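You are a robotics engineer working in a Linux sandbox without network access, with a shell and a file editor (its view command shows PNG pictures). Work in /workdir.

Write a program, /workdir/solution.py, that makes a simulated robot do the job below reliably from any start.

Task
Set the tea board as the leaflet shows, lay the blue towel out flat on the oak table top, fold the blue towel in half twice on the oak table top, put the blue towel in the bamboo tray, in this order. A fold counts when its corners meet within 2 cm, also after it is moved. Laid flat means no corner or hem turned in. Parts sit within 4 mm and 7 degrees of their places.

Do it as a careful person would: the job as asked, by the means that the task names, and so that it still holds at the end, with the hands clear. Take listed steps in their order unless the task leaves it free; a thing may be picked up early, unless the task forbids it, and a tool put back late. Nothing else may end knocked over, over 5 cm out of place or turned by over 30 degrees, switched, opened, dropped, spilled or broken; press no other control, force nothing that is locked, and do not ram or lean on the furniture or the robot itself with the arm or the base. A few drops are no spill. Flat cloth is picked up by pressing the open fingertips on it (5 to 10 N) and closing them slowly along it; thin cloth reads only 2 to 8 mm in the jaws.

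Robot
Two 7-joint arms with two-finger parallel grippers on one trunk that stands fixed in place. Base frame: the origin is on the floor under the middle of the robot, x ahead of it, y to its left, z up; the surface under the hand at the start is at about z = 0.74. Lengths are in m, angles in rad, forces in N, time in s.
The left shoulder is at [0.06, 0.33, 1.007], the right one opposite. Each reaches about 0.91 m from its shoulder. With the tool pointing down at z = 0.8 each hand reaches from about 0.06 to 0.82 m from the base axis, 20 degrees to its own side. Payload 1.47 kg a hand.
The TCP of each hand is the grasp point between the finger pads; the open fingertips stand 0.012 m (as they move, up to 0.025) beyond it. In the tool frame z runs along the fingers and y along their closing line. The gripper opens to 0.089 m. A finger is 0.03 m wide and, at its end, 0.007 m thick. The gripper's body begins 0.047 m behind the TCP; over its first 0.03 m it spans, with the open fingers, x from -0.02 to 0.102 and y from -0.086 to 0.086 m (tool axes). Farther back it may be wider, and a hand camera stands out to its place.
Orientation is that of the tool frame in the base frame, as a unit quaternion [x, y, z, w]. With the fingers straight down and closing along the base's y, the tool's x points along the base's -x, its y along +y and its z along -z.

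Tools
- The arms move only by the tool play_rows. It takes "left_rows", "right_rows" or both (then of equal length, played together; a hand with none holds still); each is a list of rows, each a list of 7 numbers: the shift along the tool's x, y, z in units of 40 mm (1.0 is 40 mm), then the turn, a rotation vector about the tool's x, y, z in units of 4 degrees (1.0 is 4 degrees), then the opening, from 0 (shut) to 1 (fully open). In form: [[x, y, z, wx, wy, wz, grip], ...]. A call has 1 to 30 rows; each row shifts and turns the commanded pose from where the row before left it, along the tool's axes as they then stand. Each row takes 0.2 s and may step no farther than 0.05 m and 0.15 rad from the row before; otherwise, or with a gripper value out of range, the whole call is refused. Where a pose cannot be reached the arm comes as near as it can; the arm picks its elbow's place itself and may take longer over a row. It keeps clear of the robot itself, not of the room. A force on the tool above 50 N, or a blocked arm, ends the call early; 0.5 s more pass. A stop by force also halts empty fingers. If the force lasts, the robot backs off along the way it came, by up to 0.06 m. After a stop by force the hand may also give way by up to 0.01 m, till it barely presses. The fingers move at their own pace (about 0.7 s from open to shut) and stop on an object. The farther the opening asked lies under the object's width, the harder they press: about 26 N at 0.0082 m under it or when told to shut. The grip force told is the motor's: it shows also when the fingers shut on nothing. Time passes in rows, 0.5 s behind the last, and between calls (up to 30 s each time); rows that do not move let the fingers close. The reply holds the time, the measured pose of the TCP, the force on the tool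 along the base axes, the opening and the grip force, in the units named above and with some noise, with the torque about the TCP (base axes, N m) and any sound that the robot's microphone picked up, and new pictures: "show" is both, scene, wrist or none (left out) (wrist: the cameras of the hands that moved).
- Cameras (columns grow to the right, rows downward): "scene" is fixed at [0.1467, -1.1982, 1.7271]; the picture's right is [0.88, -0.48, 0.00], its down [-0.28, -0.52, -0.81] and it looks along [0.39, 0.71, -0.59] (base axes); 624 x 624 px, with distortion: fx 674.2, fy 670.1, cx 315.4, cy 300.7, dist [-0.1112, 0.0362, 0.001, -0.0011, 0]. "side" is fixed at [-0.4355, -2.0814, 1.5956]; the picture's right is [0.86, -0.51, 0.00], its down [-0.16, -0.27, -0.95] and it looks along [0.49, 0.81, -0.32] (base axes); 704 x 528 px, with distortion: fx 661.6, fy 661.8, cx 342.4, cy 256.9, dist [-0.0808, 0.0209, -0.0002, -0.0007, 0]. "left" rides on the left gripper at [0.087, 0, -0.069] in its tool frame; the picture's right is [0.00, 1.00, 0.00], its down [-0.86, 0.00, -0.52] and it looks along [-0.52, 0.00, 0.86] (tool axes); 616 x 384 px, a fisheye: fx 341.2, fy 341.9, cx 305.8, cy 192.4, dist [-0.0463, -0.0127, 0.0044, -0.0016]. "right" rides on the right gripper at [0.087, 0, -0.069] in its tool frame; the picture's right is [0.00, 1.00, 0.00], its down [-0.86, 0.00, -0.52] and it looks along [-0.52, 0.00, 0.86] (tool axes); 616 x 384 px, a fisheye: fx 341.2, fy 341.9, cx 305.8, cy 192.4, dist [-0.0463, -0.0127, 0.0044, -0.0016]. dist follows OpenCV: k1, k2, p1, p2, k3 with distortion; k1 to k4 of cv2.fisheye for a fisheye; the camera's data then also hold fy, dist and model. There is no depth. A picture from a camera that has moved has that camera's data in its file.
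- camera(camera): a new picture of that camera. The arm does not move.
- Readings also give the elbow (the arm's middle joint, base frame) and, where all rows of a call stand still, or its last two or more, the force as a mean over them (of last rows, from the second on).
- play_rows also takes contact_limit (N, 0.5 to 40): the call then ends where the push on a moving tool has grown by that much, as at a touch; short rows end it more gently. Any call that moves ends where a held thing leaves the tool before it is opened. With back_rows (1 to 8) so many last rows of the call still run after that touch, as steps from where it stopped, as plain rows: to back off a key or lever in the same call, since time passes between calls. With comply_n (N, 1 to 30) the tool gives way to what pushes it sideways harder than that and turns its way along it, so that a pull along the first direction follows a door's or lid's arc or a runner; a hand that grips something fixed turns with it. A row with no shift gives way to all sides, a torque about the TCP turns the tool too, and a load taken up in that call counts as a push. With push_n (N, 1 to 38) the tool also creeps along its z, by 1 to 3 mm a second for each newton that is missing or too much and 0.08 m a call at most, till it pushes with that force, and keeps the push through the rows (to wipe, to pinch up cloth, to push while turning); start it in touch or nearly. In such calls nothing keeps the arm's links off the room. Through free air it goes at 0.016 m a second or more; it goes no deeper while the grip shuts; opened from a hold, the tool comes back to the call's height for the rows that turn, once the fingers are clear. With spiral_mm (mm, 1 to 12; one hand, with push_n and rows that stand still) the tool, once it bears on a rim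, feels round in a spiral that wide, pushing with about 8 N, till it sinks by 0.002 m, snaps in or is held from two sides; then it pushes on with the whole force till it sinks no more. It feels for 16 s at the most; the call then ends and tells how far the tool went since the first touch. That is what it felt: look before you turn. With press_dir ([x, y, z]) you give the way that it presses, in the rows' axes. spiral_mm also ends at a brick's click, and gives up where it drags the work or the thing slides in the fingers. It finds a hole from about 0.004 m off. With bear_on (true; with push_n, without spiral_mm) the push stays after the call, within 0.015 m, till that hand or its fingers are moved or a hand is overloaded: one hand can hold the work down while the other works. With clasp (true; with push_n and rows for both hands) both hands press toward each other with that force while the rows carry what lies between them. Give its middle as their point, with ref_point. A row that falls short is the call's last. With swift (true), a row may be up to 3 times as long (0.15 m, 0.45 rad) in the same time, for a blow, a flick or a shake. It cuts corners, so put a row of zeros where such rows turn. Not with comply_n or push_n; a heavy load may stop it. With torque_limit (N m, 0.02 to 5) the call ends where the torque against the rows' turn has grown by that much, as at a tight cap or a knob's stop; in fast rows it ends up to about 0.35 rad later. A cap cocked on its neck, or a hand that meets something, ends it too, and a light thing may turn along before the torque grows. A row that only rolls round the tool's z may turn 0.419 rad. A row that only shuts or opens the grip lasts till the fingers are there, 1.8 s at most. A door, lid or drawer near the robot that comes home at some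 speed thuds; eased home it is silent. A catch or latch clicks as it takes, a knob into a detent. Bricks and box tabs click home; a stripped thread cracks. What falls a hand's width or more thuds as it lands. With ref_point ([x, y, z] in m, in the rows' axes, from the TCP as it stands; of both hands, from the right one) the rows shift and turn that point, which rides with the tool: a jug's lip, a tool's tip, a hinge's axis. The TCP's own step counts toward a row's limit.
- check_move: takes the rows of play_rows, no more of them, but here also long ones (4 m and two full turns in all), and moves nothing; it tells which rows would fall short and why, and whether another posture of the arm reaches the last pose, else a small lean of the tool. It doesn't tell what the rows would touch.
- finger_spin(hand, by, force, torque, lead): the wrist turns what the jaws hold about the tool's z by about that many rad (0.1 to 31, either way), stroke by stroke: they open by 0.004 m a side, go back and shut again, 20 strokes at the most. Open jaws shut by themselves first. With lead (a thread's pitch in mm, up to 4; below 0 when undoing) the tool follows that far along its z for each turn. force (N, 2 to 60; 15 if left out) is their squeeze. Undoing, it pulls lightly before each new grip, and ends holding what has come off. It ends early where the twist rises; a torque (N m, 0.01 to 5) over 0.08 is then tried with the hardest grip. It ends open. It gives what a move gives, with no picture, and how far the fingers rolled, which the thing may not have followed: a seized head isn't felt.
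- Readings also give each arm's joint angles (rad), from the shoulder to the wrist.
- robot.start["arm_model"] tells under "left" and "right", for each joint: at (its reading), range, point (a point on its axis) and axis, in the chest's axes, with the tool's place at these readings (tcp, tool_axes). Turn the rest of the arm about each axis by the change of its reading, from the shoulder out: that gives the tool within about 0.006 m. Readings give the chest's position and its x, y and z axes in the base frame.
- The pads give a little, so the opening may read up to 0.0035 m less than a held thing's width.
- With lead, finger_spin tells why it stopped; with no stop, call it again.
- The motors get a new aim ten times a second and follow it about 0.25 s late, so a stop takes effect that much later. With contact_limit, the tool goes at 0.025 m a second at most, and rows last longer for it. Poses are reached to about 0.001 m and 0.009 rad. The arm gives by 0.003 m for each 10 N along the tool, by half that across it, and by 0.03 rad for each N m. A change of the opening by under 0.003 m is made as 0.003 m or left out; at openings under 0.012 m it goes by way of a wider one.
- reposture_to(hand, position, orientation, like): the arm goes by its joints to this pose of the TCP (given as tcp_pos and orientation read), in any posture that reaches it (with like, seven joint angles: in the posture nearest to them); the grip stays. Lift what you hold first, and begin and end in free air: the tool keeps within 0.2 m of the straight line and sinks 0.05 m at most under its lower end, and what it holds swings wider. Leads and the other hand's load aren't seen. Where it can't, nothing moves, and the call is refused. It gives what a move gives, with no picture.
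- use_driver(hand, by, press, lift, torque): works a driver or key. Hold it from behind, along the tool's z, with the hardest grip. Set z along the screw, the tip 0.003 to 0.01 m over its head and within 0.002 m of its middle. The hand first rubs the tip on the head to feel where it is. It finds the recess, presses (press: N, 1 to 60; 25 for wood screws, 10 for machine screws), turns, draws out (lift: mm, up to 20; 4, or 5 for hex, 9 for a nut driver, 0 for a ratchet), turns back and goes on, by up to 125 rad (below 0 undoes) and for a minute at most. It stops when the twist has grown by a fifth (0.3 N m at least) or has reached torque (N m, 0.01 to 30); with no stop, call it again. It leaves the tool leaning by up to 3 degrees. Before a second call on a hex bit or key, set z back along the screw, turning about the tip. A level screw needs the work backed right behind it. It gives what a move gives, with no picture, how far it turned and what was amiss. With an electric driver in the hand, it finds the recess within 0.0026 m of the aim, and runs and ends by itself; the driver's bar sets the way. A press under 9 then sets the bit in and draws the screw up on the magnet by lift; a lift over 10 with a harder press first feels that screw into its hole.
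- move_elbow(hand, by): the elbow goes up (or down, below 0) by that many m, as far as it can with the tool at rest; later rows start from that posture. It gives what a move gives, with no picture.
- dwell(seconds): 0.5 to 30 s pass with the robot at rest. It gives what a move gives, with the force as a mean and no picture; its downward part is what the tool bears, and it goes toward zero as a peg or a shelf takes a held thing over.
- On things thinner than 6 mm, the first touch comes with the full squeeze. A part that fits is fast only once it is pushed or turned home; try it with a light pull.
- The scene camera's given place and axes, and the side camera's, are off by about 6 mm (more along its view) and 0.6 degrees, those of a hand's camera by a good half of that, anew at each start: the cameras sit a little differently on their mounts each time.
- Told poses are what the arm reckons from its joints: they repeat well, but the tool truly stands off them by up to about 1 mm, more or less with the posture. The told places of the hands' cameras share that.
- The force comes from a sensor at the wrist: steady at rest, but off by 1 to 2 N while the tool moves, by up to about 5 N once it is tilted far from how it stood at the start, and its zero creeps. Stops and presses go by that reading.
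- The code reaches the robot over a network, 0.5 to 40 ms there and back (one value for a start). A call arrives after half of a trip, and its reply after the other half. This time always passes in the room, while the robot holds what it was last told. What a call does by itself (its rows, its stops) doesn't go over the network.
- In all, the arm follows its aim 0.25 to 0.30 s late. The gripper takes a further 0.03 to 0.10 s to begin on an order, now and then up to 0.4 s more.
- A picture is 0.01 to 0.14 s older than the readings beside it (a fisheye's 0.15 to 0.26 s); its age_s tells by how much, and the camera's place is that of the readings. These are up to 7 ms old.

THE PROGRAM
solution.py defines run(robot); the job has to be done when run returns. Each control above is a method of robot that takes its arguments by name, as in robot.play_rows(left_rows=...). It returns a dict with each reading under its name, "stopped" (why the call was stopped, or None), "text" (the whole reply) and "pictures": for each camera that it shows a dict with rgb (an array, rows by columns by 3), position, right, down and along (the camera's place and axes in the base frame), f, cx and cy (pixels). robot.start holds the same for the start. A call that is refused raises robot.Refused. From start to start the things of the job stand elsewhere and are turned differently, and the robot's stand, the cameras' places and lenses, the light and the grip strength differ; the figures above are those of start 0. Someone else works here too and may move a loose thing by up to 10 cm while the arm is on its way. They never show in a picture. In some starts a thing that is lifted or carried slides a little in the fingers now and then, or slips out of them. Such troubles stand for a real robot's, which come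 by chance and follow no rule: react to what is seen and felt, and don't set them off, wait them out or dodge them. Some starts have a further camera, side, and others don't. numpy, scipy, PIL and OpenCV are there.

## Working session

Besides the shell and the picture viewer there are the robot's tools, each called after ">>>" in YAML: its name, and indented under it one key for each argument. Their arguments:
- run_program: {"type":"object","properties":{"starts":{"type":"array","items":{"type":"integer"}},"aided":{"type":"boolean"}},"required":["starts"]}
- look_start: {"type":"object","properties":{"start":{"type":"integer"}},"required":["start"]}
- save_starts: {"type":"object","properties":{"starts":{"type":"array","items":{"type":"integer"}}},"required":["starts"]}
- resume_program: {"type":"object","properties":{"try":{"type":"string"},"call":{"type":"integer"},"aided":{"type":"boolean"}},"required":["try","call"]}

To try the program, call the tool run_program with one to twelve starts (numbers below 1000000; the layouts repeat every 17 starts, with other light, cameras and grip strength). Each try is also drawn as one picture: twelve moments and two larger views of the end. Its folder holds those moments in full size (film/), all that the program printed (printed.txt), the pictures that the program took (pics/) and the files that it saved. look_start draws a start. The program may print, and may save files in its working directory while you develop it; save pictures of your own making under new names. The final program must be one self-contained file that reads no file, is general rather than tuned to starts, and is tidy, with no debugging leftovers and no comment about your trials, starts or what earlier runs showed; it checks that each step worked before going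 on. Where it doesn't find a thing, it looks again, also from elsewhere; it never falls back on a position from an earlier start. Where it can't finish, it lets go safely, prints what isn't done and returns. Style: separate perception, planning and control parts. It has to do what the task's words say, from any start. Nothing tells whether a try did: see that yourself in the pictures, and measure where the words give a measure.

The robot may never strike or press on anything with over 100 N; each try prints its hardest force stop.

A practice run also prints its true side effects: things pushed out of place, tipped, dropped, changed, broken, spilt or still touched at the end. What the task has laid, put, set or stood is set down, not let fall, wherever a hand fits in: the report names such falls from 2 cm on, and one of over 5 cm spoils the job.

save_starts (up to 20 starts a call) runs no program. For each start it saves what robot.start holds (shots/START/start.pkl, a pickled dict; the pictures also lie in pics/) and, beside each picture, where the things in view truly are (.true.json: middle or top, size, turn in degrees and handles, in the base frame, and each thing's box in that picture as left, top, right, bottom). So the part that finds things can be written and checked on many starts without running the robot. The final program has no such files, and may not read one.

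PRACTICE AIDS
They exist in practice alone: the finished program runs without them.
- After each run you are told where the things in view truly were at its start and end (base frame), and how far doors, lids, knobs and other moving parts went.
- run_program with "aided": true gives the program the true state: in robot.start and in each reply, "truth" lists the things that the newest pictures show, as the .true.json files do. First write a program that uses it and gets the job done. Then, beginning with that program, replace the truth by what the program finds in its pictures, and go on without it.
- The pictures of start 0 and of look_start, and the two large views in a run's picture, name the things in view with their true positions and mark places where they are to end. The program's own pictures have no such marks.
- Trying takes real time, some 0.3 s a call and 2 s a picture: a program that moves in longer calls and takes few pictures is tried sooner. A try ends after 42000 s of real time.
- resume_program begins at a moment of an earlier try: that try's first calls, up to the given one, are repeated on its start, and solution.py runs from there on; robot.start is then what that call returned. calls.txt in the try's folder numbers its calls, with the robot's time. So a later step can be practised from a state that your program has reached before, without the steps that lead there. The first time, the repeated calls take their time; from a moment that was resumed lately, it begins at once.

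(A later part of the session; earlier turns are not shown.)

View /tmp/a.png

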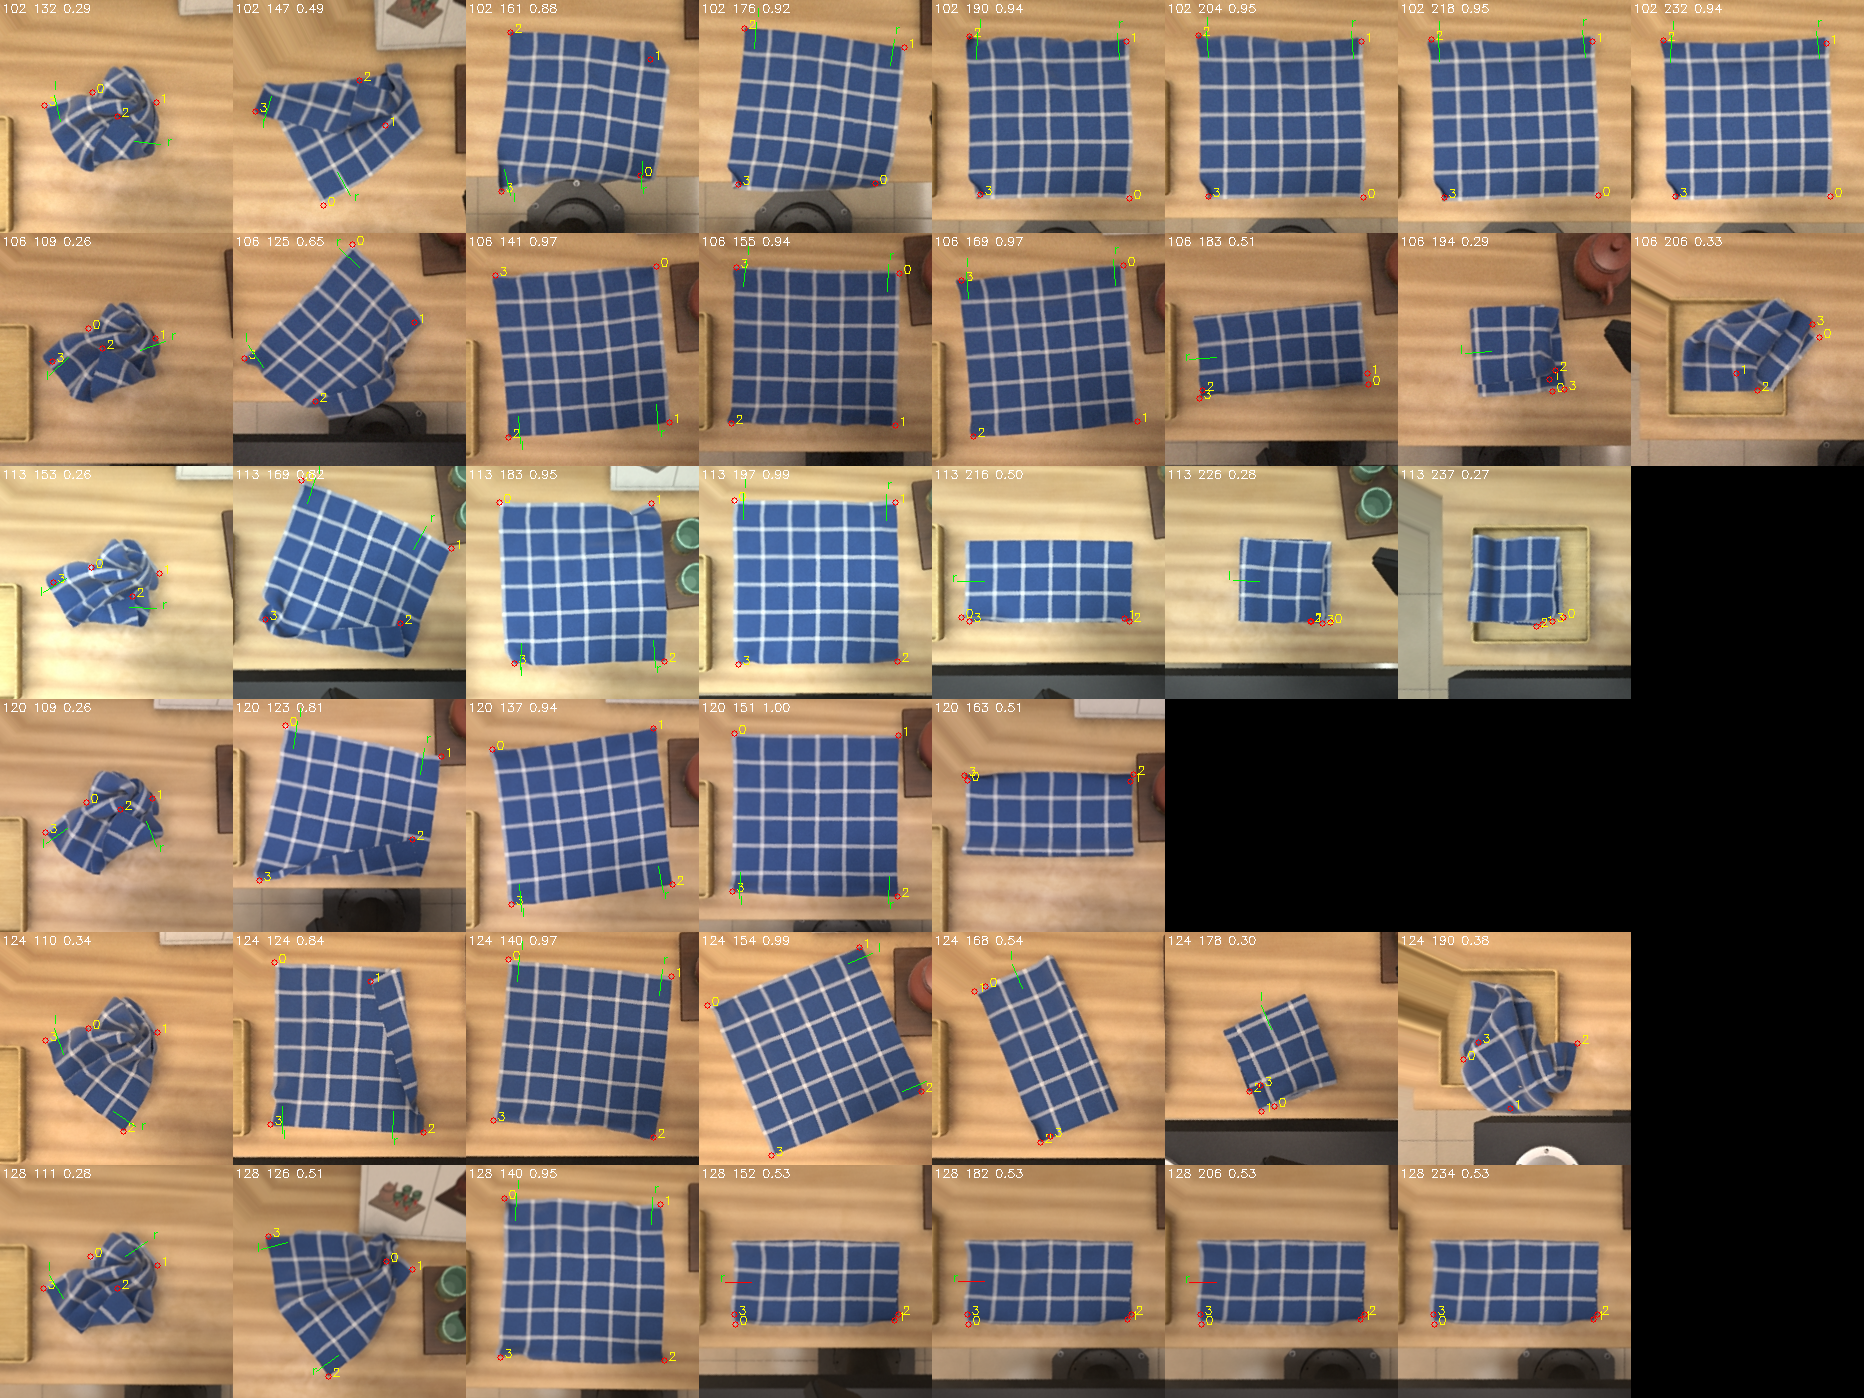

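```bash
cd /workdir; for s in 138 144 149 156 167 168; do echo == $s; grep -v "^   " runs/014_start$s/log.txt | sed -e 's/np.float64//g' -e 's/\[\[.*//' -e 's/ real [0-9]* / /' -e 's/whole 1 //' | grep -v "^FOLD\|^STOWED\|File\|Traceback" | cut -c1-170; done
```

```text
== 138
RESULT pot 0.9 z0.752 t0 yaw0 | ser 0.5 z0.780 t0 | lid 0.5 z0.811 t0 | cup 0.1 z0.752 t0 | cup 0.4 z0.752 t0 | cup 1.6 z0.752 t0 | cup 0.9 z0.752 t0 real 492.68065500259
variant 0.5 0.05 0.025
LOOK call 110 t 162 area 0.0242 flat 0 box 0.194 x 0.178 | open 0.29 top 0.798  d01 122 d12 59 d23 190 d30 94 d02 120 d13 209 
  TAKE True turn -1.26 merit 0.022 {'right': ([0.456, 0.039], 159, (-1.94), 0.0072), 'left': ([0.277, 0.096], -24, (1.15), 0.0065)}
LOOK call 124 t 190 area 0.0293 flat 0 box 0.174 x 0.241 | open 0.33 top 0.784  d01 146 d12 183 d23 187 d30 108 d02 191 d13 235 
  TAKE True turn 0.72 merit 0.028 {'right': ([0.202, -0.09], 26, (-1.11), 0.0055), 'left': ([0.358, 0.088], 242, (2.65), 0.0025)}
LOOK call 143 t 227 area 0.0380 flat 0 box 0.216 x 0.306 | open 0.43 top 0.778  d01 224 d12 228 d23 287 d30 261 d02 27 d13 281 
  TAKE True turn 0.82 merit 0.030 {'right': ([0.387, -0.018], -39, (-2.24), 0.0072), 'left': ([0.576, 0.159], -61, (3.65), 0.0065)}
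LOOK call 157 t 259 area 0.0416 flat 0 box 0.346 x 0.214 | open 0.47 top 0.770  d01 250 d12 252 d23 285 d30 258 d02 27 d13 321 
  TAKE True turn -0.08 merit 0.029 {'right': ([0.239, -0.106], 6, (-4.61), 0.0047), 'left': ([0.224, 0.088], 3, (4.76), 0.0029)}
LOOK call 172 t 293 area 0.0404 flat 0 box 0.335 x 0.221 | open 0.46 top 0.769  d01 258 d12 259 d23 288 d30 263 d02 25 d13 321 
  TAKE True turn 0.38 merit 0.030 {'right': ([0.255, -0.098], 93, (-3.1), 0.0029)}
LOOK call 183 t 317 area 0.0429 flat 0 box 0.145 x 0.392 | open 0.49 top 0.774  d01 163 d12 234 d23 238 d30 158 d02 393 d13 15 
  TAKE True turn 0.09 merit 0.029 {'right': ([0.259, -0.227], 19, (-1.24), 0.0029), 'left': ([0.28, 0.006], -10, (4.54), 0.0032)}
LOOK call 198 t 351 area 0.0631 flat 0 box 0.326 x 0.269 | open 0.70 top 0.773  d01 266 d12 268 d23 240 d30 163 d02 399 d13 207 
  TAKE True turn 1.06 merit 0.029 {'right': ([0.256, -0.107], 120, (-2.62), 0.0025), 'left': ([0.461, 0.008], -239, (3.69), 0.0108)}
LOOK call 212 t 379 area 0.0836 flat 0 box 0.297 x 0.295 | open 0.94 top 0.760  d01 286 d12 289 d23 276 d30 268 d02 410 d13 381 
  TAKE True turn 0.02 merit 0.030 {'right': ([0.567, -0.105], 183, (-1.52), 0.0036), 'left': ([0.572, 0.148], -178, (4.75), 0.004)}
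<run_path>.Unfinished: the towel did not come flat

real 2731.674283504486
== 144
RESULT pot 1.5 z0.752 t0 yaw0 | ser 1.8 z0.780 t0 | lid 1.8 z0.811 t0 | cup 0.6 z0.752 t0 | cup 1.1 z0.752 t0 | cup 0.6 z0.752 t0 | cup 2.0 z0.752 t0 real 556.84266185760
variant 0.5 0.05 0.025
LOOK call 119 t 170 area 0.0197 flat 0 box 0.176 x 0.148 | open 0.24 top 0.801  d01 117 d12 85 d23 140 d30 80 d02 78 d13 190 
  TAKE False turn -0.01 merit 0.007 {'right': ([0.411, -0.07], 103, (-2.92), 0.048), 'left': ([0.409, 0.112], -64, (0.45), 0.0476)}
LOOK call 124 t 179 area 0.0202 flat 0 box 0.177 x 0.149 | open 0.24 top 0.801  d01 117 d12 85 d23 140 d30 80 d02 78 d13 190 
  TAKE True turn -0.19 merit -0.002 {'right': ([0.445, -0.066], 92, (0.03), 0.0084), 'left': ([0.411, 0.113], -65, (3.59), 0.0028)}
LOOK call 138 t 214 area 0.0262 flat 0 box 0.260 x 0.132 | open 0.29 top 0.790  d01 137 d12 134 d23 146 d30 138 d02 26 d13 276 
  TAKE True turn 0.02 merit 0.005 {'right': ([0.612, -0.193], 28, (-1.07), 0.0024), 'left': ([0.594, 0.054], -65, (3.58), 0.0024)}
LOOK call 152 t 249 area 0.0504 flat 0 box 0.278 x 0.274 | open 0.58 top 0.783  d01 283 d12 147 d23 193 d30 271 d02 262 d13 331 
  TAKE True turn 0.80 merit 0.030 {'right': ([0.332, -0.218], 116, (-2.69), 0.0072), 'left': ([0.508, -0.047], -207, (4.23), 0.0024)}
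LOOK call 166 t 281 area 0.0828 flat 0 box 0.290 x 0.295 | open 0.93 top 0.761  d01 275 d12 289 d23 294 d30 272 d02 396 d13 402 
  TAKE True turn 0.05 merit 0.029 {'right': ([0.315, -0.168], -4, (-1.64), 0.0024), 'left': ([0.326, 0.086], -7, (4.59), 0.0068)}
LOOK call 180 t 312 area 0.0858 flat 1 box 0.303 x 0.292 | open 0.99 top 0.756  d01 289 d12 286 d23 297 d30 275 d02 407 d13 405 
  TAKE True turn 0.00 merit 0.033 {'right': ([0.575, -0.173], 179, (-1.59), 0.0092), 'left': ([0.579, 0.078], 179, (4.69), 0.002)}
LOOK call 199 t 342 area 0.0439 flat 0 box 0.150 x 0.301 | open 0.51 top 0.759  d01 288 d12 14 d23 296 d30 7 d02 290 d13 294 
  TAKE True turn 0.00 merit 0.033 {'right': ([0.365, 0.098], -92, (-3.17), 0.0084)}
LOOK call 209 t 367 area 0.0243 flat 0 box 0.156 x 0.167 | open 0.28 top 0.776  d01 32 d12 15 d23 37 d30 21 d02 29 d13 38 
  TAKE True turn 0.05 merit 0.027 {'left': ([0.362, -0.041], -93, (3.09), 0.01)}
LOOK call 220 t 391 area 0.0337 flat 0 box 0.252 x 0.188 | open 0.38 top 0.786  d01 159 d12 187 d23 26 d30 108 d02 129 d13 186 
real 2607.798239469528
== 149
RESULT pot 1.8 z0.752 t0 yaw0 | ser 1.8 z0.780 t0 | lid 2.5 z0.811 t0 | cup 1.7 z0.752 t0 | cup 1.2 z0.752 t0 | cup 1.5 z0.752 t0 | cup 0.6 z0.752 t0 real 491.74992060661
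variant 0.5 0.05 0.025
LOOK call 111 t 162 area 0.0262 flat 0 box 0.185 x 0.206 | open 0.31 top 0.798  d01 129 d12 170 d23 209 d30 86 d02 201 d13 203 
  TAKE True turn 0.53 merit 0.022 {'right': ([0.434, -0.005], 77, (-0.23), 0.0056), 'left': ([0.538, 0.171], -150, (2.1), 0.01)}
LOOK call 126 t 206 area 0.0809 flat 0 box 0.295 x 0.295 | open 0.90 top 0.769  d01 284 d12 289 d23 265 d30 242 d02 366 d13 396 
  TAKE True turn -0.01 merit 0.028 {'right': ([0.358, -0.112], -1, (-4.73), 0.0088), 'left': ([0.355, 0.118], 8, (1.72), 0.0032)}
LOOK call 141 t 243 area 0.0871 flat 0 box 0.299 x 0.298 | open 0.98 top 0.755  d01 296 d12 290 d23 282 d30 288 d02 414 d13 403 
  TAKE True turn -0.01 merit 0.028 {'right': ([0.663, -0.121], 178, (-1.6), 0.0056), 'left': ([0.66, 0.137], -183, (4.66), 0.002)}
LOOK call 155 t 276 area 0.0873 flat 1 box 0.300 x 0.298 | open 1.00 top 0.753  d01 294 d12 288 d23 290 d30 292 d02 419 d13 404 
  TAKE False turn 0.00 merit 0.033 {'right': ([0.691, -0.139], -179, (-1.55), 0.048), 'left': ([0.685, 0.119], -179, (4.74), 0.0488)}
LOOK call 161 t 286 area 0.0873 flat 1 box 0.299 x 0.298 | open 1.00 top 0.753  d01 294 d12 288 d23 290 d30 292 d02 419 d13 404 
  TAKE False turn 0.00 merit 0.033 {'right': ([0.689, -0.139], -179, (-1.56), 0.0548), 'left': ([0.685, 0.121], -179, (4.73), 0.0548)}
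LOOK call 167 t 296 area 0.0866 flat 1 box 0.298 x 0.296 | open 1.00 top 0.753  d01 294 d12 288 d23 290 d30 292 d02 419 d13 404 
  TAKE True turn 0.00 merit 0.033 {'right': ([0.69, -0.138], -179, (-1.55), 0.0036), 'left': ([0.683, 0.119], -179, (4.74), 0.0052)}
LOOK call 179 t 325 area 0.0412 flat 0 box 0.303 x 0.146 | open 0.47 top 0.761  d01 290 d12 20 d23 296 d30 19 d02 295 d13 291 
  TAKE True turn 0.00 merit 0.032 {'right': ([0.465, 0.121], -88, (0.04), 0.0076)}
LOOK call 190 t 356 area 0.0240 flat 0 box 0.162 x 0.155 | open 0.28 top 0.765  d01 61 d12 24 d23 31 d30 44 d02 38 d13 35 
  TAKE True turn 0.00 merit 0.029 {'left': ([0.47, -0.026], -90, (3.14), 0.008)}
LOOK call 210 t 396 area 0.0217 flat 0 box 0.138 x 0.169 | open 0.24 top 0.786  d01 43 d12 20 d23 40 d30 33 d02 62 d13 28 
real 2360.1913743019104
== 156
RESULT pot 1.1 z0.752 t0 yaw-2 | ser 0.8 z0.780 t0 | lid 0.8 z0.811 t0 | cup 1.7 z0.752 t0 | cup 0.7 z0.752 t0 | cup 1.5 z0.752 t0 | cup 2.3 z0.752 t0 real 578.8382816314
variant 0.0 0.0 0.025
LOOK call 120 t 172 area 0.0205 flat 0 box 0.199 x 0.139 | open 0.24 top 0.795  d01 121 d12 106 d23 117 d30 100 d02 55 d13 211 
  TAKE True turn -0.31 merit 0.021 {'right': ([0.396, 0.119], 123, (0.58), 0.0056), 'left': ([0.34, 0.297], -155, (5.15), 0.0104)}
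LOOK call 137 t 214 area 0.0148 flat 0 box 0.122 x 0.162 | open 0.16 top 0.786  d01 32 d12 100 d23 96 d30 64 d02 89 d13 72 
  TAKE True turn -0.38 merit 0.030 {'left': ([0.275, -0.209], 167, (4.49), 0.0052)}
LOOK call 149 t 248 area 0.0254 flat 0 box 0.119 x 0.331 | open 0.30 top 0.783  d01 100 d12 252 d23 226 d30 85 d02 311 d13 84 
  TAKE True turn 0.14 merit 0.026 {'right': ([0.334, 0.01], 144, (-2.2), 0.004), 'left': ([0.365, 0.226], -155, (5.14), 0.0064)}
LOOK call 163 t 278 area 0.0420 flat 0 box 0.219 x 0.284 | open 0.47 top 0.785  d01 244 d12 161 d23 109 d30 196 d02 297 d13 102 
  TAKE True turn 0.93 merit 0.011 {'right': ([0.411, 0.194], -61, (-2.63), 0.0056), 'left': ([0.597, 0.332], -142, (2.24), 0.0056)}
LOOK call 178 t 315 area 0.0811 flat 0 box 0.296 x 0.296 | open 0.92 top 0.762  d01 277 d12 293 d23 290 d30 252 d02 393 d13 393 
  TAKE True turn -0.21 merit 0.028 {'right': ([0.559, 0.109], 189, (-1.41), 0.0096), 'left': ([0.506, 0.352], -162, (5.02), 0.0056)}
LOOK call 192 t 347 area 0.0857 flat 0 box 0.297 x 0.298 | open 0.98 top 0.755  d01 284 d12 294 d23 284 d30 273 d02 408 d13 394 
  TAKE True turn -0.01 merit 0.002 {'right': ([0.312, 0.085], -4, (-1.63), 0.002), 'left': ([0.31, 0.334], 6, (4.83), 0.004)}
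LOOK call 207 t 380 area 0.0854 flat 0 box 0.297 x 0.297 | open 0.97 top 0.754  d01 283 d12 294 d23 287 d30 279 d02 405 d13 404 
  TAKE True turn -0.06 merit 0.027 {'right': ([0.551, 0.08], 186, (-1.47), 0.0072), 'left': ([0.536, 0.334], -171, (4.88), 0.0056)}
LOOK call 221 t 411 area 0.0848 flat 0 box 0.295 x 0.297 | open 0.97 top 0.756  d01 284 d12 292 d23 288 d30 272 d02 409 d13 395 
  TAKE True turn 0.04 merit 0.022 {'right': ([0.325, 0.09], -5, (-1.66), 0.0076), 'left': ([0.334, 0.325], 1, (4.73), 0.0024)}
<run_path>.Unfinished: the towel did not come flat

real 3099.548795223236
== 167
RESULT pot 1.0 z0.752 t0 yaw0 | ser 1.2 z0.780 t0 | lid 1.2 z0.811 t0 | cup 0.9 z0.752 t0 | cup 2.3 z0.752 t0 | cup 1.8 z0.752 t0 | cup 1.0 z0.752 t0 real 501.93561053276
variant 0.0 0.0 0.025
LOOK call 109 t 156 area 0.0255 flat 0 box 0.186 x 0.203 | open 0.31 top 0.799  d01 125 d12 159 d23 218 d30 82 d02 191 d13 201 
  TAKE True turn 0.37 merit 0.014 {'right': ([0.394, 0.008], 86, (-0.06), 0.0045), 'left': ([0.482, 0.186], -154, (2.03), 0.0053)}
LOOK call 123 t 196 area 0.0811 flat 0 box 0.296 x 0.298 | open 0.92 top 0.768  d01 284 d12 289 d23 278 d30 252 d02 375 d13 403 
  TAKE True turn 0.06 merit 0.029 {'right': ([0.271, -0.049], -9, (-1.72), 0.0025), 'left': ([0.286, 0.188], 0, (4.71), 0.008)}
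LOOK call 138 t 226 area 0.0865 flat 1 box 0.298 x 0.297 | open 0.97 top 0.754  d01 294 d12 284 d23 288 d30 288 d02 412 d13 404 
  TAKE True turn 0.00 merit 0.033 {'right': ([0.577, -0.087], 178, (-1.6), 0.0025), 'left': ([0.585, 0.172], 178, (4.68), 0.0065)}
LOOK call 150 t 254 area 0.0443 flat 0 box 0.150 x 0.305 | open 0.51 top 0.762  d01 288 d12 29 d23 296 d30 10 d02 288 d13 295 
  TAKE True turn 0.00 merit 0.033 {'right': ([0.368, 0.189], -93, (-3.19), 0.0075)}
LOOK call 160 t 279 area 0.0239 flat 0 box 0.151 x 0.163 | open 0.29 top 0.760  d01 33 d12 5 d23 31 d30 13 d02 34 d13 28 
  TAKE True turn 0.10 merit 0.029 {'left': ([0.364, 0.037], -96, (3.04), 0.0075)}
LOOK call 171 t 309 area 0.0247 flat 0 box 0.169 x 0.151 | open 0.28 top 0.775  d01 26 d12 8 d23 29 d30 13 d02 33 d13 22 
real 1883.2943580150604
== 168
RESULT pot 0.8 z0.752 t0 yaw0 | ser 1.7 z0.780 t0 | lid 2.2 z0.811 t0 | cup 0.6 z0.752 t0 | cup 1.2 z0.752 t0 | cup 2.7 z0.752 t0 | cup 0.3 z0.752 t0 real 554.47043776512
variant 0.0 0.0 0.025
LOOK call 121 t 188 area 0.0223 flat 0 box 0.186 x 0.157 | open 0.27 top 0.800  d01 126 d12 57 d23 155 d30 81 d02 102 d13 196 
  TAKE True turn -0.50 merit 0.002 {'right': ([0.617, 0.059], 136, (-2.34), 0.0068), 'left': ([0.537, 0.204], -144, (5.34), 0.0024)}
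LOOK call 136 t 222 area 0.0338 flat 0 box 0.214 x 0.242 | open 0.38 top 0.793  d01 138 d12 210 d23 260 d30 85 d02 210 d13 223 
  TAKE True turn 0.91 merit 0.029 {'right': ([0.485, -0.001], -32, (-2.12), 0.0024), 'left': ([0.667, 0.14], -65, (3.57), 0.0088)}
LOOK call 162 t 266 area 0.0042 flat 0 box 0.085 x 0.062 | open 0.26 top 0.057  d01 238 d12 20 d23 97 d30 232 d02 235 d13 96 
  TAKE False turn -1.90 merit 0.029 {'left': ([0.191, 0.162], 13, (4.94), 0.0479)}
LOOK call 167 t 275 area 0.0037 flat 0 box 0.074 x 0.067 | open 0.26 top 0.057  d01 238 d12 20 d23 97 d30 232 d02 235 d13 96 
  TAKE False turn 2.48 merit 0.029 {'right': ([0.16, 0.127], 14, (-4.46), 0.0547)}
LOOK call 171 t 287 area 0.0031 flat 0 box 0.056 x 0.067 | open 0.26 top 0.057  d01 238 d12 20 d23 97 d30 232 d02 235 d13 96 
  TAKE False turn -0.07 merit 0.030 {'right': ([0.204, 0.082], 173, (-1.7), 0.0621)}
LOOK call 181 t 300 area 0.0042 flat 0 box 0.085 x 0.062 | open 0.26 top 0.057  d01 238 d12 20 d23 97 d30 232 d02 235 d13 96 
  TAKE False turn 2.01 merit 0.028 {'left': ([0.191, 0.162], 17, (1.87), 0.0479)}
LOOK call 186 t 311 area 0.0036 flat 0 box 0.072 x 0.067 | open 0.26 top 0.057  d01 238 d12 20 d23 97 d30 232 d02 235 d13 96 
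  TAKE False turn 1.64 merit 0.030 {'left': ([0.162, 0.116], 50, (2.45), 0.0553)}
LOOK call 192 t 321 area 0.0031 flat 0 box 0.070 x 0.054 | open 0.26 top 0.057  d01 238 d12 20 d23 97 d30 232 d02 235 d13 96 
  TAKE False turn 2.34 merit 0.030 {'left': ([0.157, 0.117], 0, (1.57), 0.0621)}
<run_path>.Unfinished: the towel did not come flat

real 1771.1981780529022
```

```bash
cd /workdir; python3 dev/states.py 014 138 144 149 156 167 168
```

```text
(no output)
```

View /tmp/a.png

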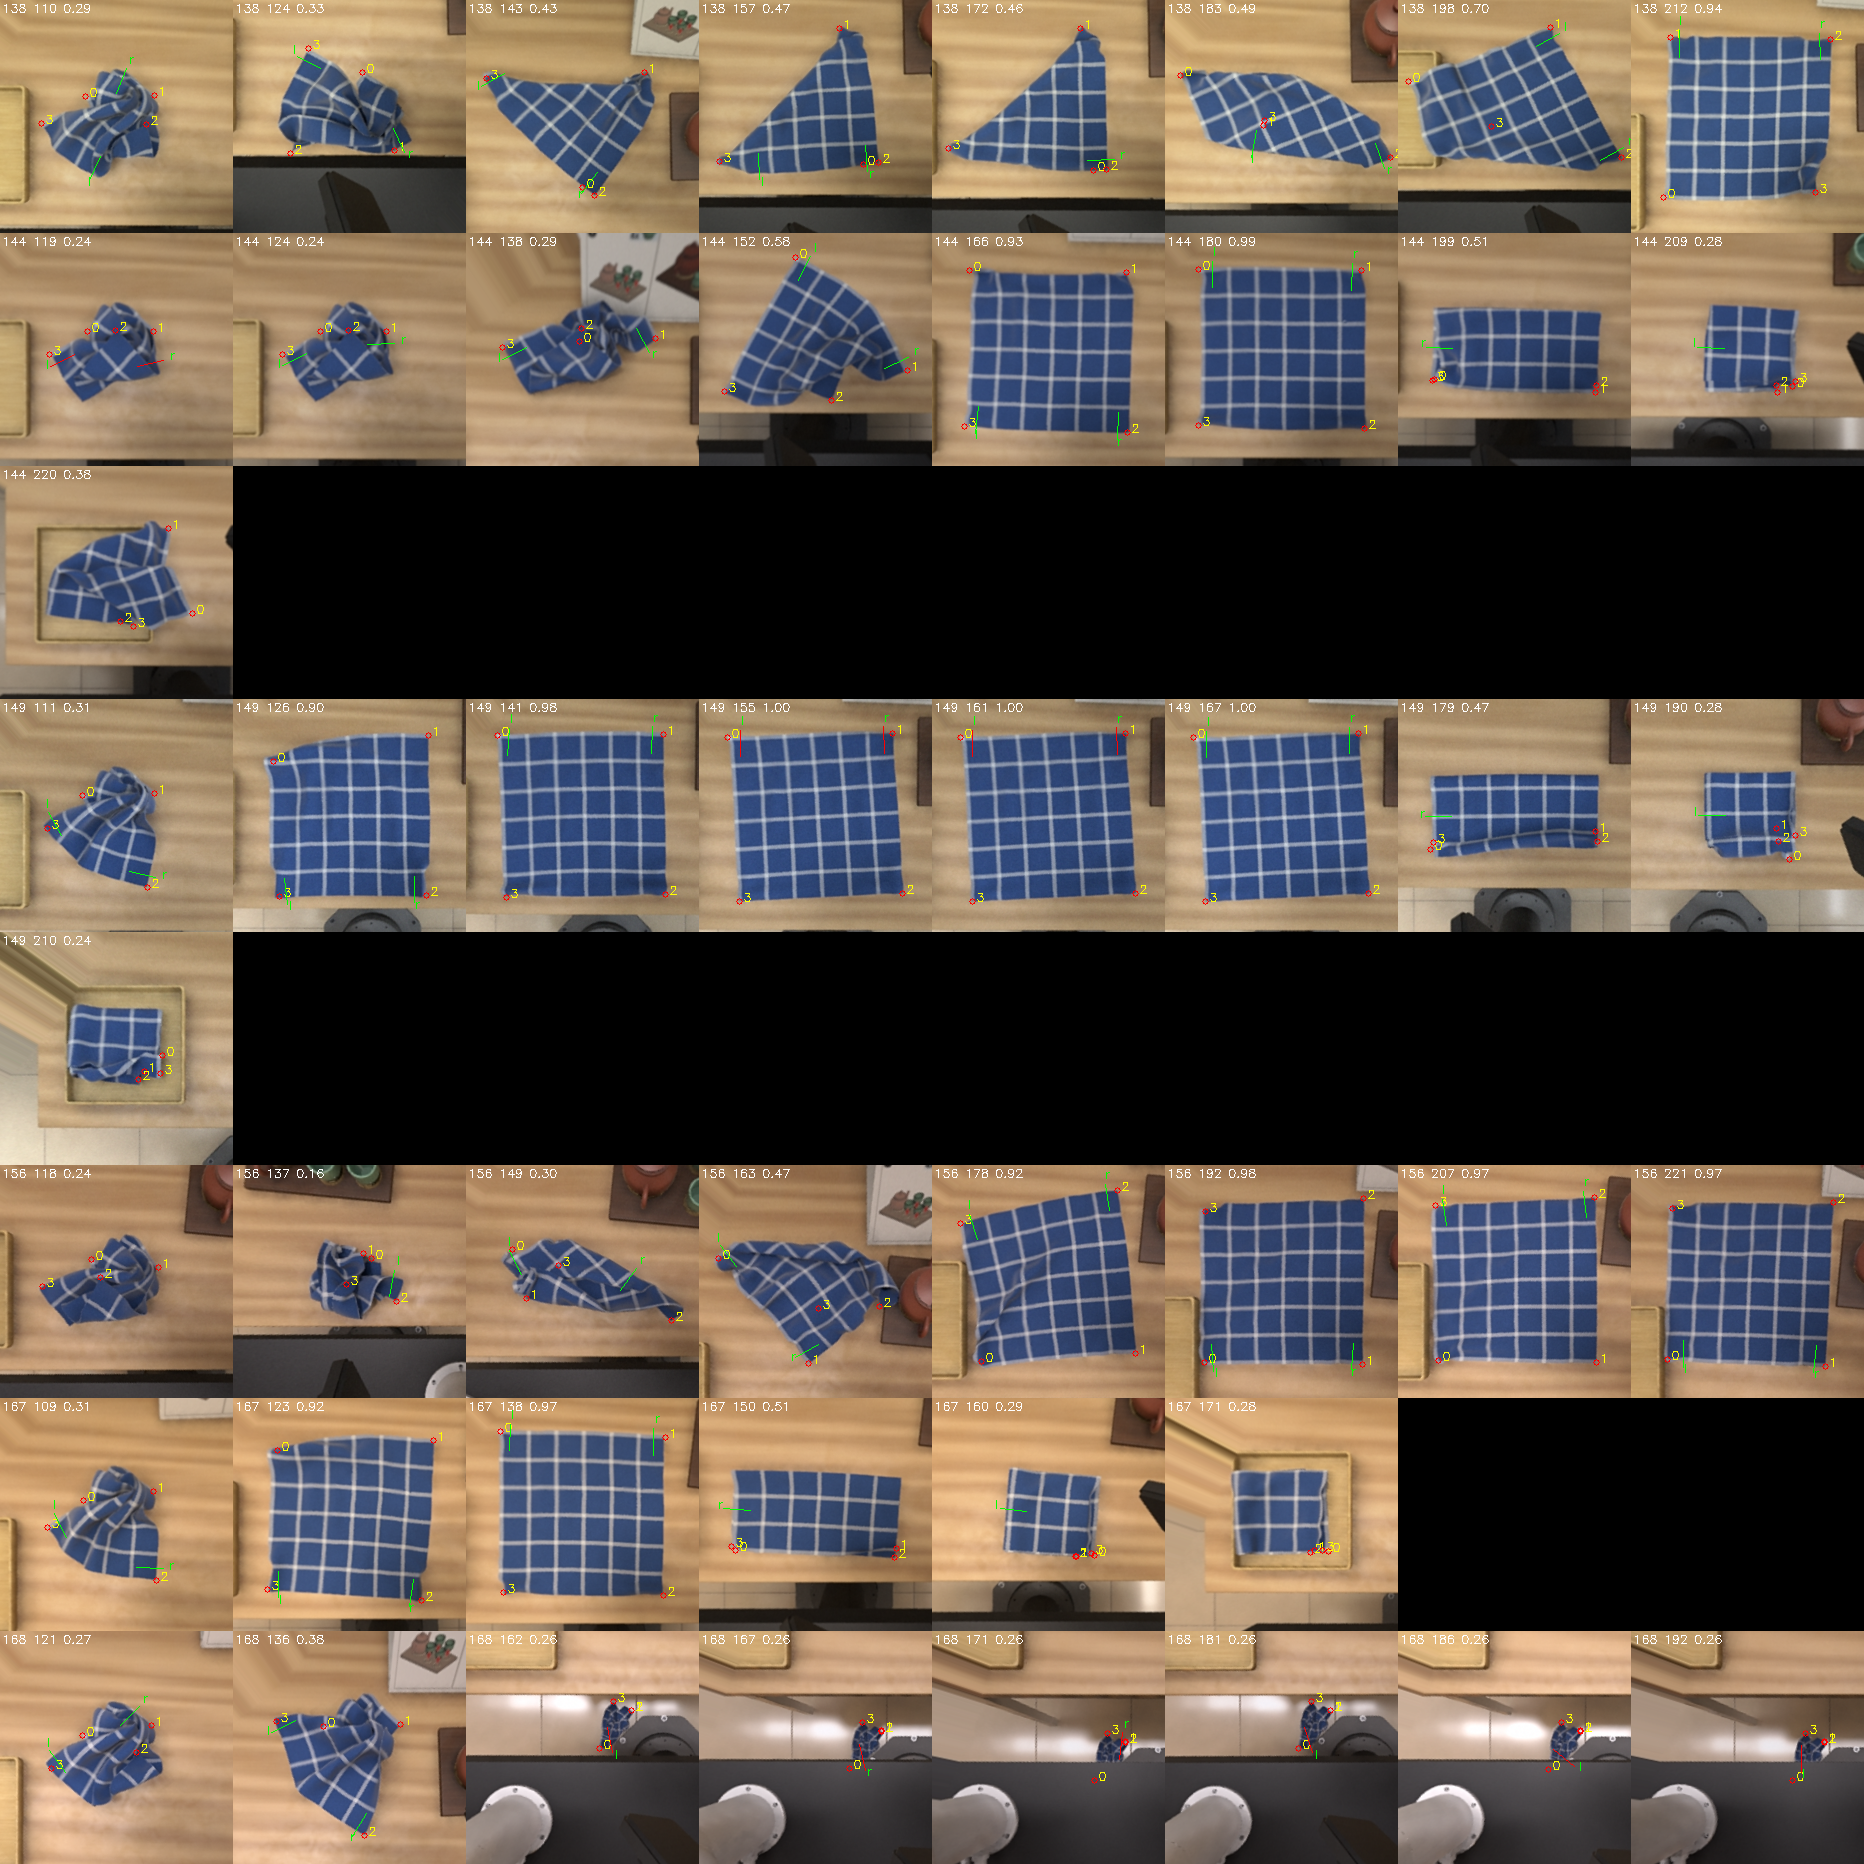

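```bash
cd /workdir; tr() { awk -v a=$2 -v b=$3 '/^[0-9]/{on=($1>=a&&$1<=b)} on' runs/$1/trace.txt | sed -e 's/ real=[0-9]*//' -e 's/ q [-0-9. ]*//g' -e 's/ ff[0-9]*//g' | cut -c1-${4:-260}; }; tr 014_start168 139 162; echo; tr 014_start156 124 137
```

```text
139 camera pics/167_right.png take/<genexpr>/view
140 camera pics/168_left.png take/<genexpr>/view
141 t=229.0 taken/take/pinch  | l [0.6721, 0.1291, 0.7909] F[0.1, 0.0, -0.2] op0.0464| r [0.4945, -0.0072, 0.7913] F[0.2, 0.4, 0.3] op0.0479
        towel [[0.673, 0.057, 0.741], [0.676, -0.081, 0.742], [0.476, -0.017, 0.743], [0.682, 0.142, 0.741]] open 0.38 top 0.793
142 t=230.6 taken/take/pinch  | l [0.6726, 0.1297, 0.7682] F[0.2, -0.3, 0.6] op0.0464| r [0.4953, -0.0061, 0.7677] F[0.1, 0.3, 0.3] op0.0479
        towel [[0.674, 0.057, 0.741], [0.676, -0.081, 0.742], [0.476, -0.017, 0.741], [0.671, 0.135, 0.741]] open 0.39 top 0.794
143 t=239.4 take/pinch/jaws  | l [0.6756, 0.1287, 0.7685] F[1.5, -0.2, 6.8] op0.0088| r [0.4965, -0.005, 0.7655] F[-0.6, -0.2, 6.3] op0.0024
        towel [[0.681, 0.058, 0.741], [0.675, -0.081, 0.742], [0.488, -0.019, 0.741], [0.674, 0.136, 0.741]] open 0.37 top 0.793
144 t=240.8 hang_and_lay/carry_middle/carry stopped in row 4 (left hand): the held thing left the tool; the commanded pose is now the measured one | l [0.6602, 0.1241, 0.8504] F[0.2, -0.1, -0.2] op0.0000| r [0.4866, -0.0087, 0.8517] F[0.3, -0.2, -0.4] op0.0024
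        towel [[0.682, 0.058, 0.741], [0.659, -0.085, 0.742], [0.477, -0.023, 0.828], [0.632, 0.166, 0.741]] open 0.41 top 0.840
145 t=244.3 spread/hang_and_lay/travel  | l [0.3602, 0.3296, 1.0405] F[-0.1, 0.1, -0.2] op0.0000
        towel [[0.682, 0.058, 0.741], [0.659, -0.085, 0.742], [0.477, -0.023, 0.828], [0.632, 0.166, 0.741]] open 0.41 top 0.840
146 t=247.0 hang_and_lay/carry_middle/carry  | r [0.3051, 0.2083, 1.119] F[0.4, 0.2, -0.6] op0.0024!! right hand out of reach, approached as far as the arm can: row 10 (row 10: the arm would meet the other arm; short by 0.004 m and 0.0 rad)
        towel [[0.301, 0.199, 0.742], [0.266, 0.281, 0.842], [0.297, 0.199, 1.092], [0.255, 0.26, 0.889]] open 0.11 top 1.114
147 t=248.1 carry_middle/carry/raise_elbow  | r [0.3047, 0.2082, 1.1193] F[0.2, 0.3, -0.4] op0.0024
        towel [[0.358, 0.198, 0.744], [0.289, 0.264, 0.835], [0.297, 0.199, 1.092], [0.278, 0.227, 0.884]] open 0.10 top 1.114
148 t=249.5 carry_middle/carry/_rejoin  | r [0.3039, 0.2085, 1.1201] F[0.2, 0.2, -0.3] op0.0024
        towel [[0.356, 0.155, 0.751], [0.305, 0.257, 0.834], [0.296, 0.2, 1.093], [0.274, 0.232, 0.884]] open 0.12 top 1.114
149 t=250.3 hang_and_lay/carry_middle/carry  | r [0.3039, 0.2085, 1.1202] F[0.3, 0.1, -0.2] op0.0024!! right hand out of reach, approached as far as the arm can: row 1 (row 1: the arm would meet the other arm; short by 0.039 m and 0.017 rad)
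        towel [[0.362, 0.171, 0.749], [0.299, 0.259, 0.834], [0.296, 0.2, 1.093], [0.28, 0.224, 0.884]] open 0.12 top 1.115
150 t=251.2 carry_middle/carry/raise_elbow  | r [0.3039, 0.2085, 1.1201] F[0.4, 0.2, -0.2] op0.0024
        towel [[0.345, 0.168, 0.747], [0.301, 0.261, 0.834], [0.296, 0.2, 1.093], [0.277, 0.228, 0.884]] open 0.11 top 1.115
151 t=252.6 carry_middle/carry/_rejoin  | r [0.3039, 0.2085, 1.1201] F[0.3, 0.2, -0.3] op0.0024
        towel [[0.354, 0.167, 0.748], [0.3, 0.259, 0.834], [0.296, 0.2, 1.093], [0.279, 0.225, 0.884]] open 0.11 top 1.115
152 t=253.3 hang_and_lay/carry_middle/carry  | r [0.3039, 0.2085, 1.1201] F[0.4, 0.1, -0.3] op0.0024!! right hand out of reach, approached as far as the arm can: row 1 (row 1: the arm would meet the other arm; short by 0.039 m and 0.017 rad)
        towel [[0.35, 0.167, 0.748], [0.3, 0.26, 0.834], [0.296, 0.2, 1.093], [0.278, 0.226, 0.884]] open 0.11 top 1.115
153 t=254.8 hang_and_lay/let_go/jaws  | r [0.3039, 0.2085, 1.1202] F[0.4, 0.1, 0.0] op0.0456
        towel [[0.103, 0.267, 0.468], [0.311, 0.236, 0.322], [0.233, 0.17, 0.113], [0.311, 0.248, 0.284]] open 0.18 top 0.468
154 t=256.3 spread/hang_and_lay/let_go  | r [0.3182, 0.1941, 1.1796] F[0.2, 0.2, 0.1] op0.0456
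        towel [[0.068, 0.299, 0.001], [0.25, 0.147, 0.021], [0.248, 0.148, 0.001], [0.29, 0.234, 0.016]] open 0.26 top 0.057
155 t=259.3 look/view_of/travel  | l [0.3593, 0.4503, 1.0203] F[-0.2, 0.1, -0.1] op0.0000| r [0.3766, -0.0321, 1.0835] F[0.3, 0.0, -0.1] op0.0887
        towel [[0.068, 0.299, 0.001], [0.25, 0.147, 0.021], [0.248, 0.148, 0.001], [0.29, 0.234, 0.016]] open 0.26 top 0.057
156 camera pics/186_right.png look/view_of/view
157 t=260.9 look/view_of/travel  | l [0.3593, 0.5198, 1.0197] F[0.0, -0.1, 0.0] op0.0000| r [0.3439, 0.0562, 1.0824] F[0.6, 0.1, 0.1] op0.0887
        towel [[0.068, 0.299, 0.001], [0.25, 0.147, 0.021], [0.248, 0.148, 0.001], [0.29, 0.234, 0.016]] open 0.26 top 0.057
158 camera pics/188_right.png look/view_of/view
159 t=263.4 look/view_of/travel  | l [0.3607, 0.4501, 1.0205] F[0.1, 0.4, -0.3] op0.0000| r [0.2804, -0.2457, 1.0835] F[0.3, 0.3, 0.4] op0.0887
        towel [[0.068, 0.299, 0.001], [0.25, 0.147, 0.021], [0.248, 0.148, 0.001], [0.29, 0.234, 0.016]] open 0.26 top 0.057
160 camera pics/190_right.png look/view_of/view
161 t=266.3 look/view_of/travel  | l [0.3601, 0.5604, 1.0202] F[-0.1, 0.0, -0.2] op0.0000| r [0.2481, 0.0832, 1.0823] F[0.4, -0.1, 0.0] op0.0887
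        towel [[0.068, 0.299, 0.001], [0.25, 0.147, 0.021], [0.248, 0.148, 0.001], [0.29, 0.234, 0.016]] open 0.26 top 0.057
162 camera pics/193_right.png look/view_of/view

124 camera pics/149_left.png take/<genexpr>/view
125 t=182.9 taken/take/pinch  | l [0.3289, 0.2927, 0.7914] F[0.1, -0.3, 0.5] op0.0480| r [0.3902, 0.1284, 0.7912] F[0.1, 0.4, 0.3] op0.0484
        towel [[0.385, 0.218, 0.745], [0.368, 0.099, 0.741], [0.347, 0.196, 0.776], [0.334, 0.307, 0.741]] open 0.25 top 0.792
126 t=184.6 taken/take/pinch  | l [0.3291, 0.2925, 0.7676] F[0.0, -0.1, 0.1] op0.0480| r [0.3896, 0.1295, 0.7689] F[0.1, 0.1, 2.1] op0.0484
        towel [[0.38, 0.224, 0.75], [0.369, 0.099, 0.742], [0.348, 0.196, 0.772], [0.338, 0.306, 0.741]] open 0.25 top 0.788
127 t=188.8 take/pinch/jaws  | l [0.33, 0.2918, 0.7669] F[0.7, 0.0, 4.0] op0.0104| r [0.3901, 0.1321, 0.7716] F[-0.5, 0.5, 8.2] op0.0056
        towel [[0.386, 0.217, 0.754], [0.383, 0.099, 0.743], [0.349, 0.205, 0.771], [0.329, 0.3, 0.742]] open 0.24 top 0.792
128 t=193.2 hang_and_lay/carry_middle/carry  | l [0.1883, 0.288, 1.0997] F[0.0, 0.0, 0.3] op0.0108| r [0.1997, 0.1217, 1.0983] F[-0.1, 0.2, -0.1] op0.0044
        towel [[0.233, 0.164, 0.997], [0.217, 0.083, 1.065], [0.104, 0.176, 0.95], [0.191, 0.295, 1.075]] open 0.18 top 1.104
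129 t=194.9 hang_and_lay/stretch/carry stopped in row 7 (left hand): the held thing left the tool; the commanded pose is now the measured one | l [0.1874, 0.3054, 1.1003] F[-0.3, -0.2, 0.5] op0.0004| r [0.2007, 0.1046, 1.098] F[-0.2, 0.0, 0.0] op0.0044
        towel [[0.233, 0.141, 0.994], [0.218, 0.066, 1.068], [0.121, 0.136, 0.935], [0.178, 0.191, 0.94]] open 0.14 top 1.103
130 t=196.5 spread/hang_and_lay/travel  | l [0.36, 0.3296, 1.0394] F[0.2, 0.4, 0.2] op0.0004
        towel [[0.235, 0.139, 0.993], [0.219, 0.065, 1.068], [0.122, 0.137, 0.935], [0.179, 0.199, 0.944]] open 0.14 top 1.103
131 t=203.2 hang_and_lay/carry_middle/carry  | r [0.2933, -0.1846, 0.8255] F[0.3, -0.2, 0.5] op0.0044
        towel [[0.333, -0.172, 0.741], [0.311, -0.223, 0.798], [0.262, -0.25, 0.743], [0.282, -0.144, 0.741]] open 0.12 top 0.830
132 t=204.5 hang_and_lay/carry_middle/carry  | r [0.2776, -0.1237, 0.7801] F[0.5, -1.0, 3.8] op0.0044
        towel [[0.304, -0.163, 0.747], [0.287, -0.148, 0.779], [0.237, -0.223, 0.741], [0.266, -0.13, 0.74]] open 0.14 top 0.788
133 t=205.8 hang_and_lay/let_go/jaws  | r [0.2777, -0.1243, 0.7793] F[-0.2, 0.0, 0.5] op0.0452
        towel [[0.312, -0.183, 0.741], [0.298, -0.167, 0.777], [0.233, -0.225, 0.741], [0.267, -0.133, 0.741]] open 0.16 top 0.786
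134 t=207.2 spread/hang_and_lay/let_go  | r [0.2722, -0.1047, 0.8388] F[-0.2, 0.0, -0.1] op0.0456
        towel [[0.307, -0.169, 0.741], [0.311, -0.165, 0.772], [0.231, -0.215, 0.741], [0.261, -0.124, 0.741]] open 0.16 top 0.786
135 t=213.7 look/view_of/travel  | l [0.361, 0.4495, 1.0216] F[0.2, -0.3, -0.1] op0.0004| r [0.1955, -0.3047, 1.0834] F[1.3, -0.6, -1.3] op0.0888
        towel [[0.307, -0.169, 0.741], [0.311, -0.165, 0.773], [0.231, -0.215, 0.741], [0.261, -0.124, 0.741]] open 0.16 top 0.786
136 t=214.4 look/view_of/travel  | l [0.3609, 0.4497, 1.0215] F[0.2, 0.0, 0.1] op0.0004| r [0.1955, -0.3045, 1.0834] F[1.4, -0.4, -1.3] op0.0888
        towel [[0.307, -0.169, 0.741], [0.311, -0.165, 0.773], [0.231, -0.215, 0.741], [0.261, -0.124, 0.741]] open 0.16 top 0.786
137 camera pics/164_right.png look/view_of/view
```

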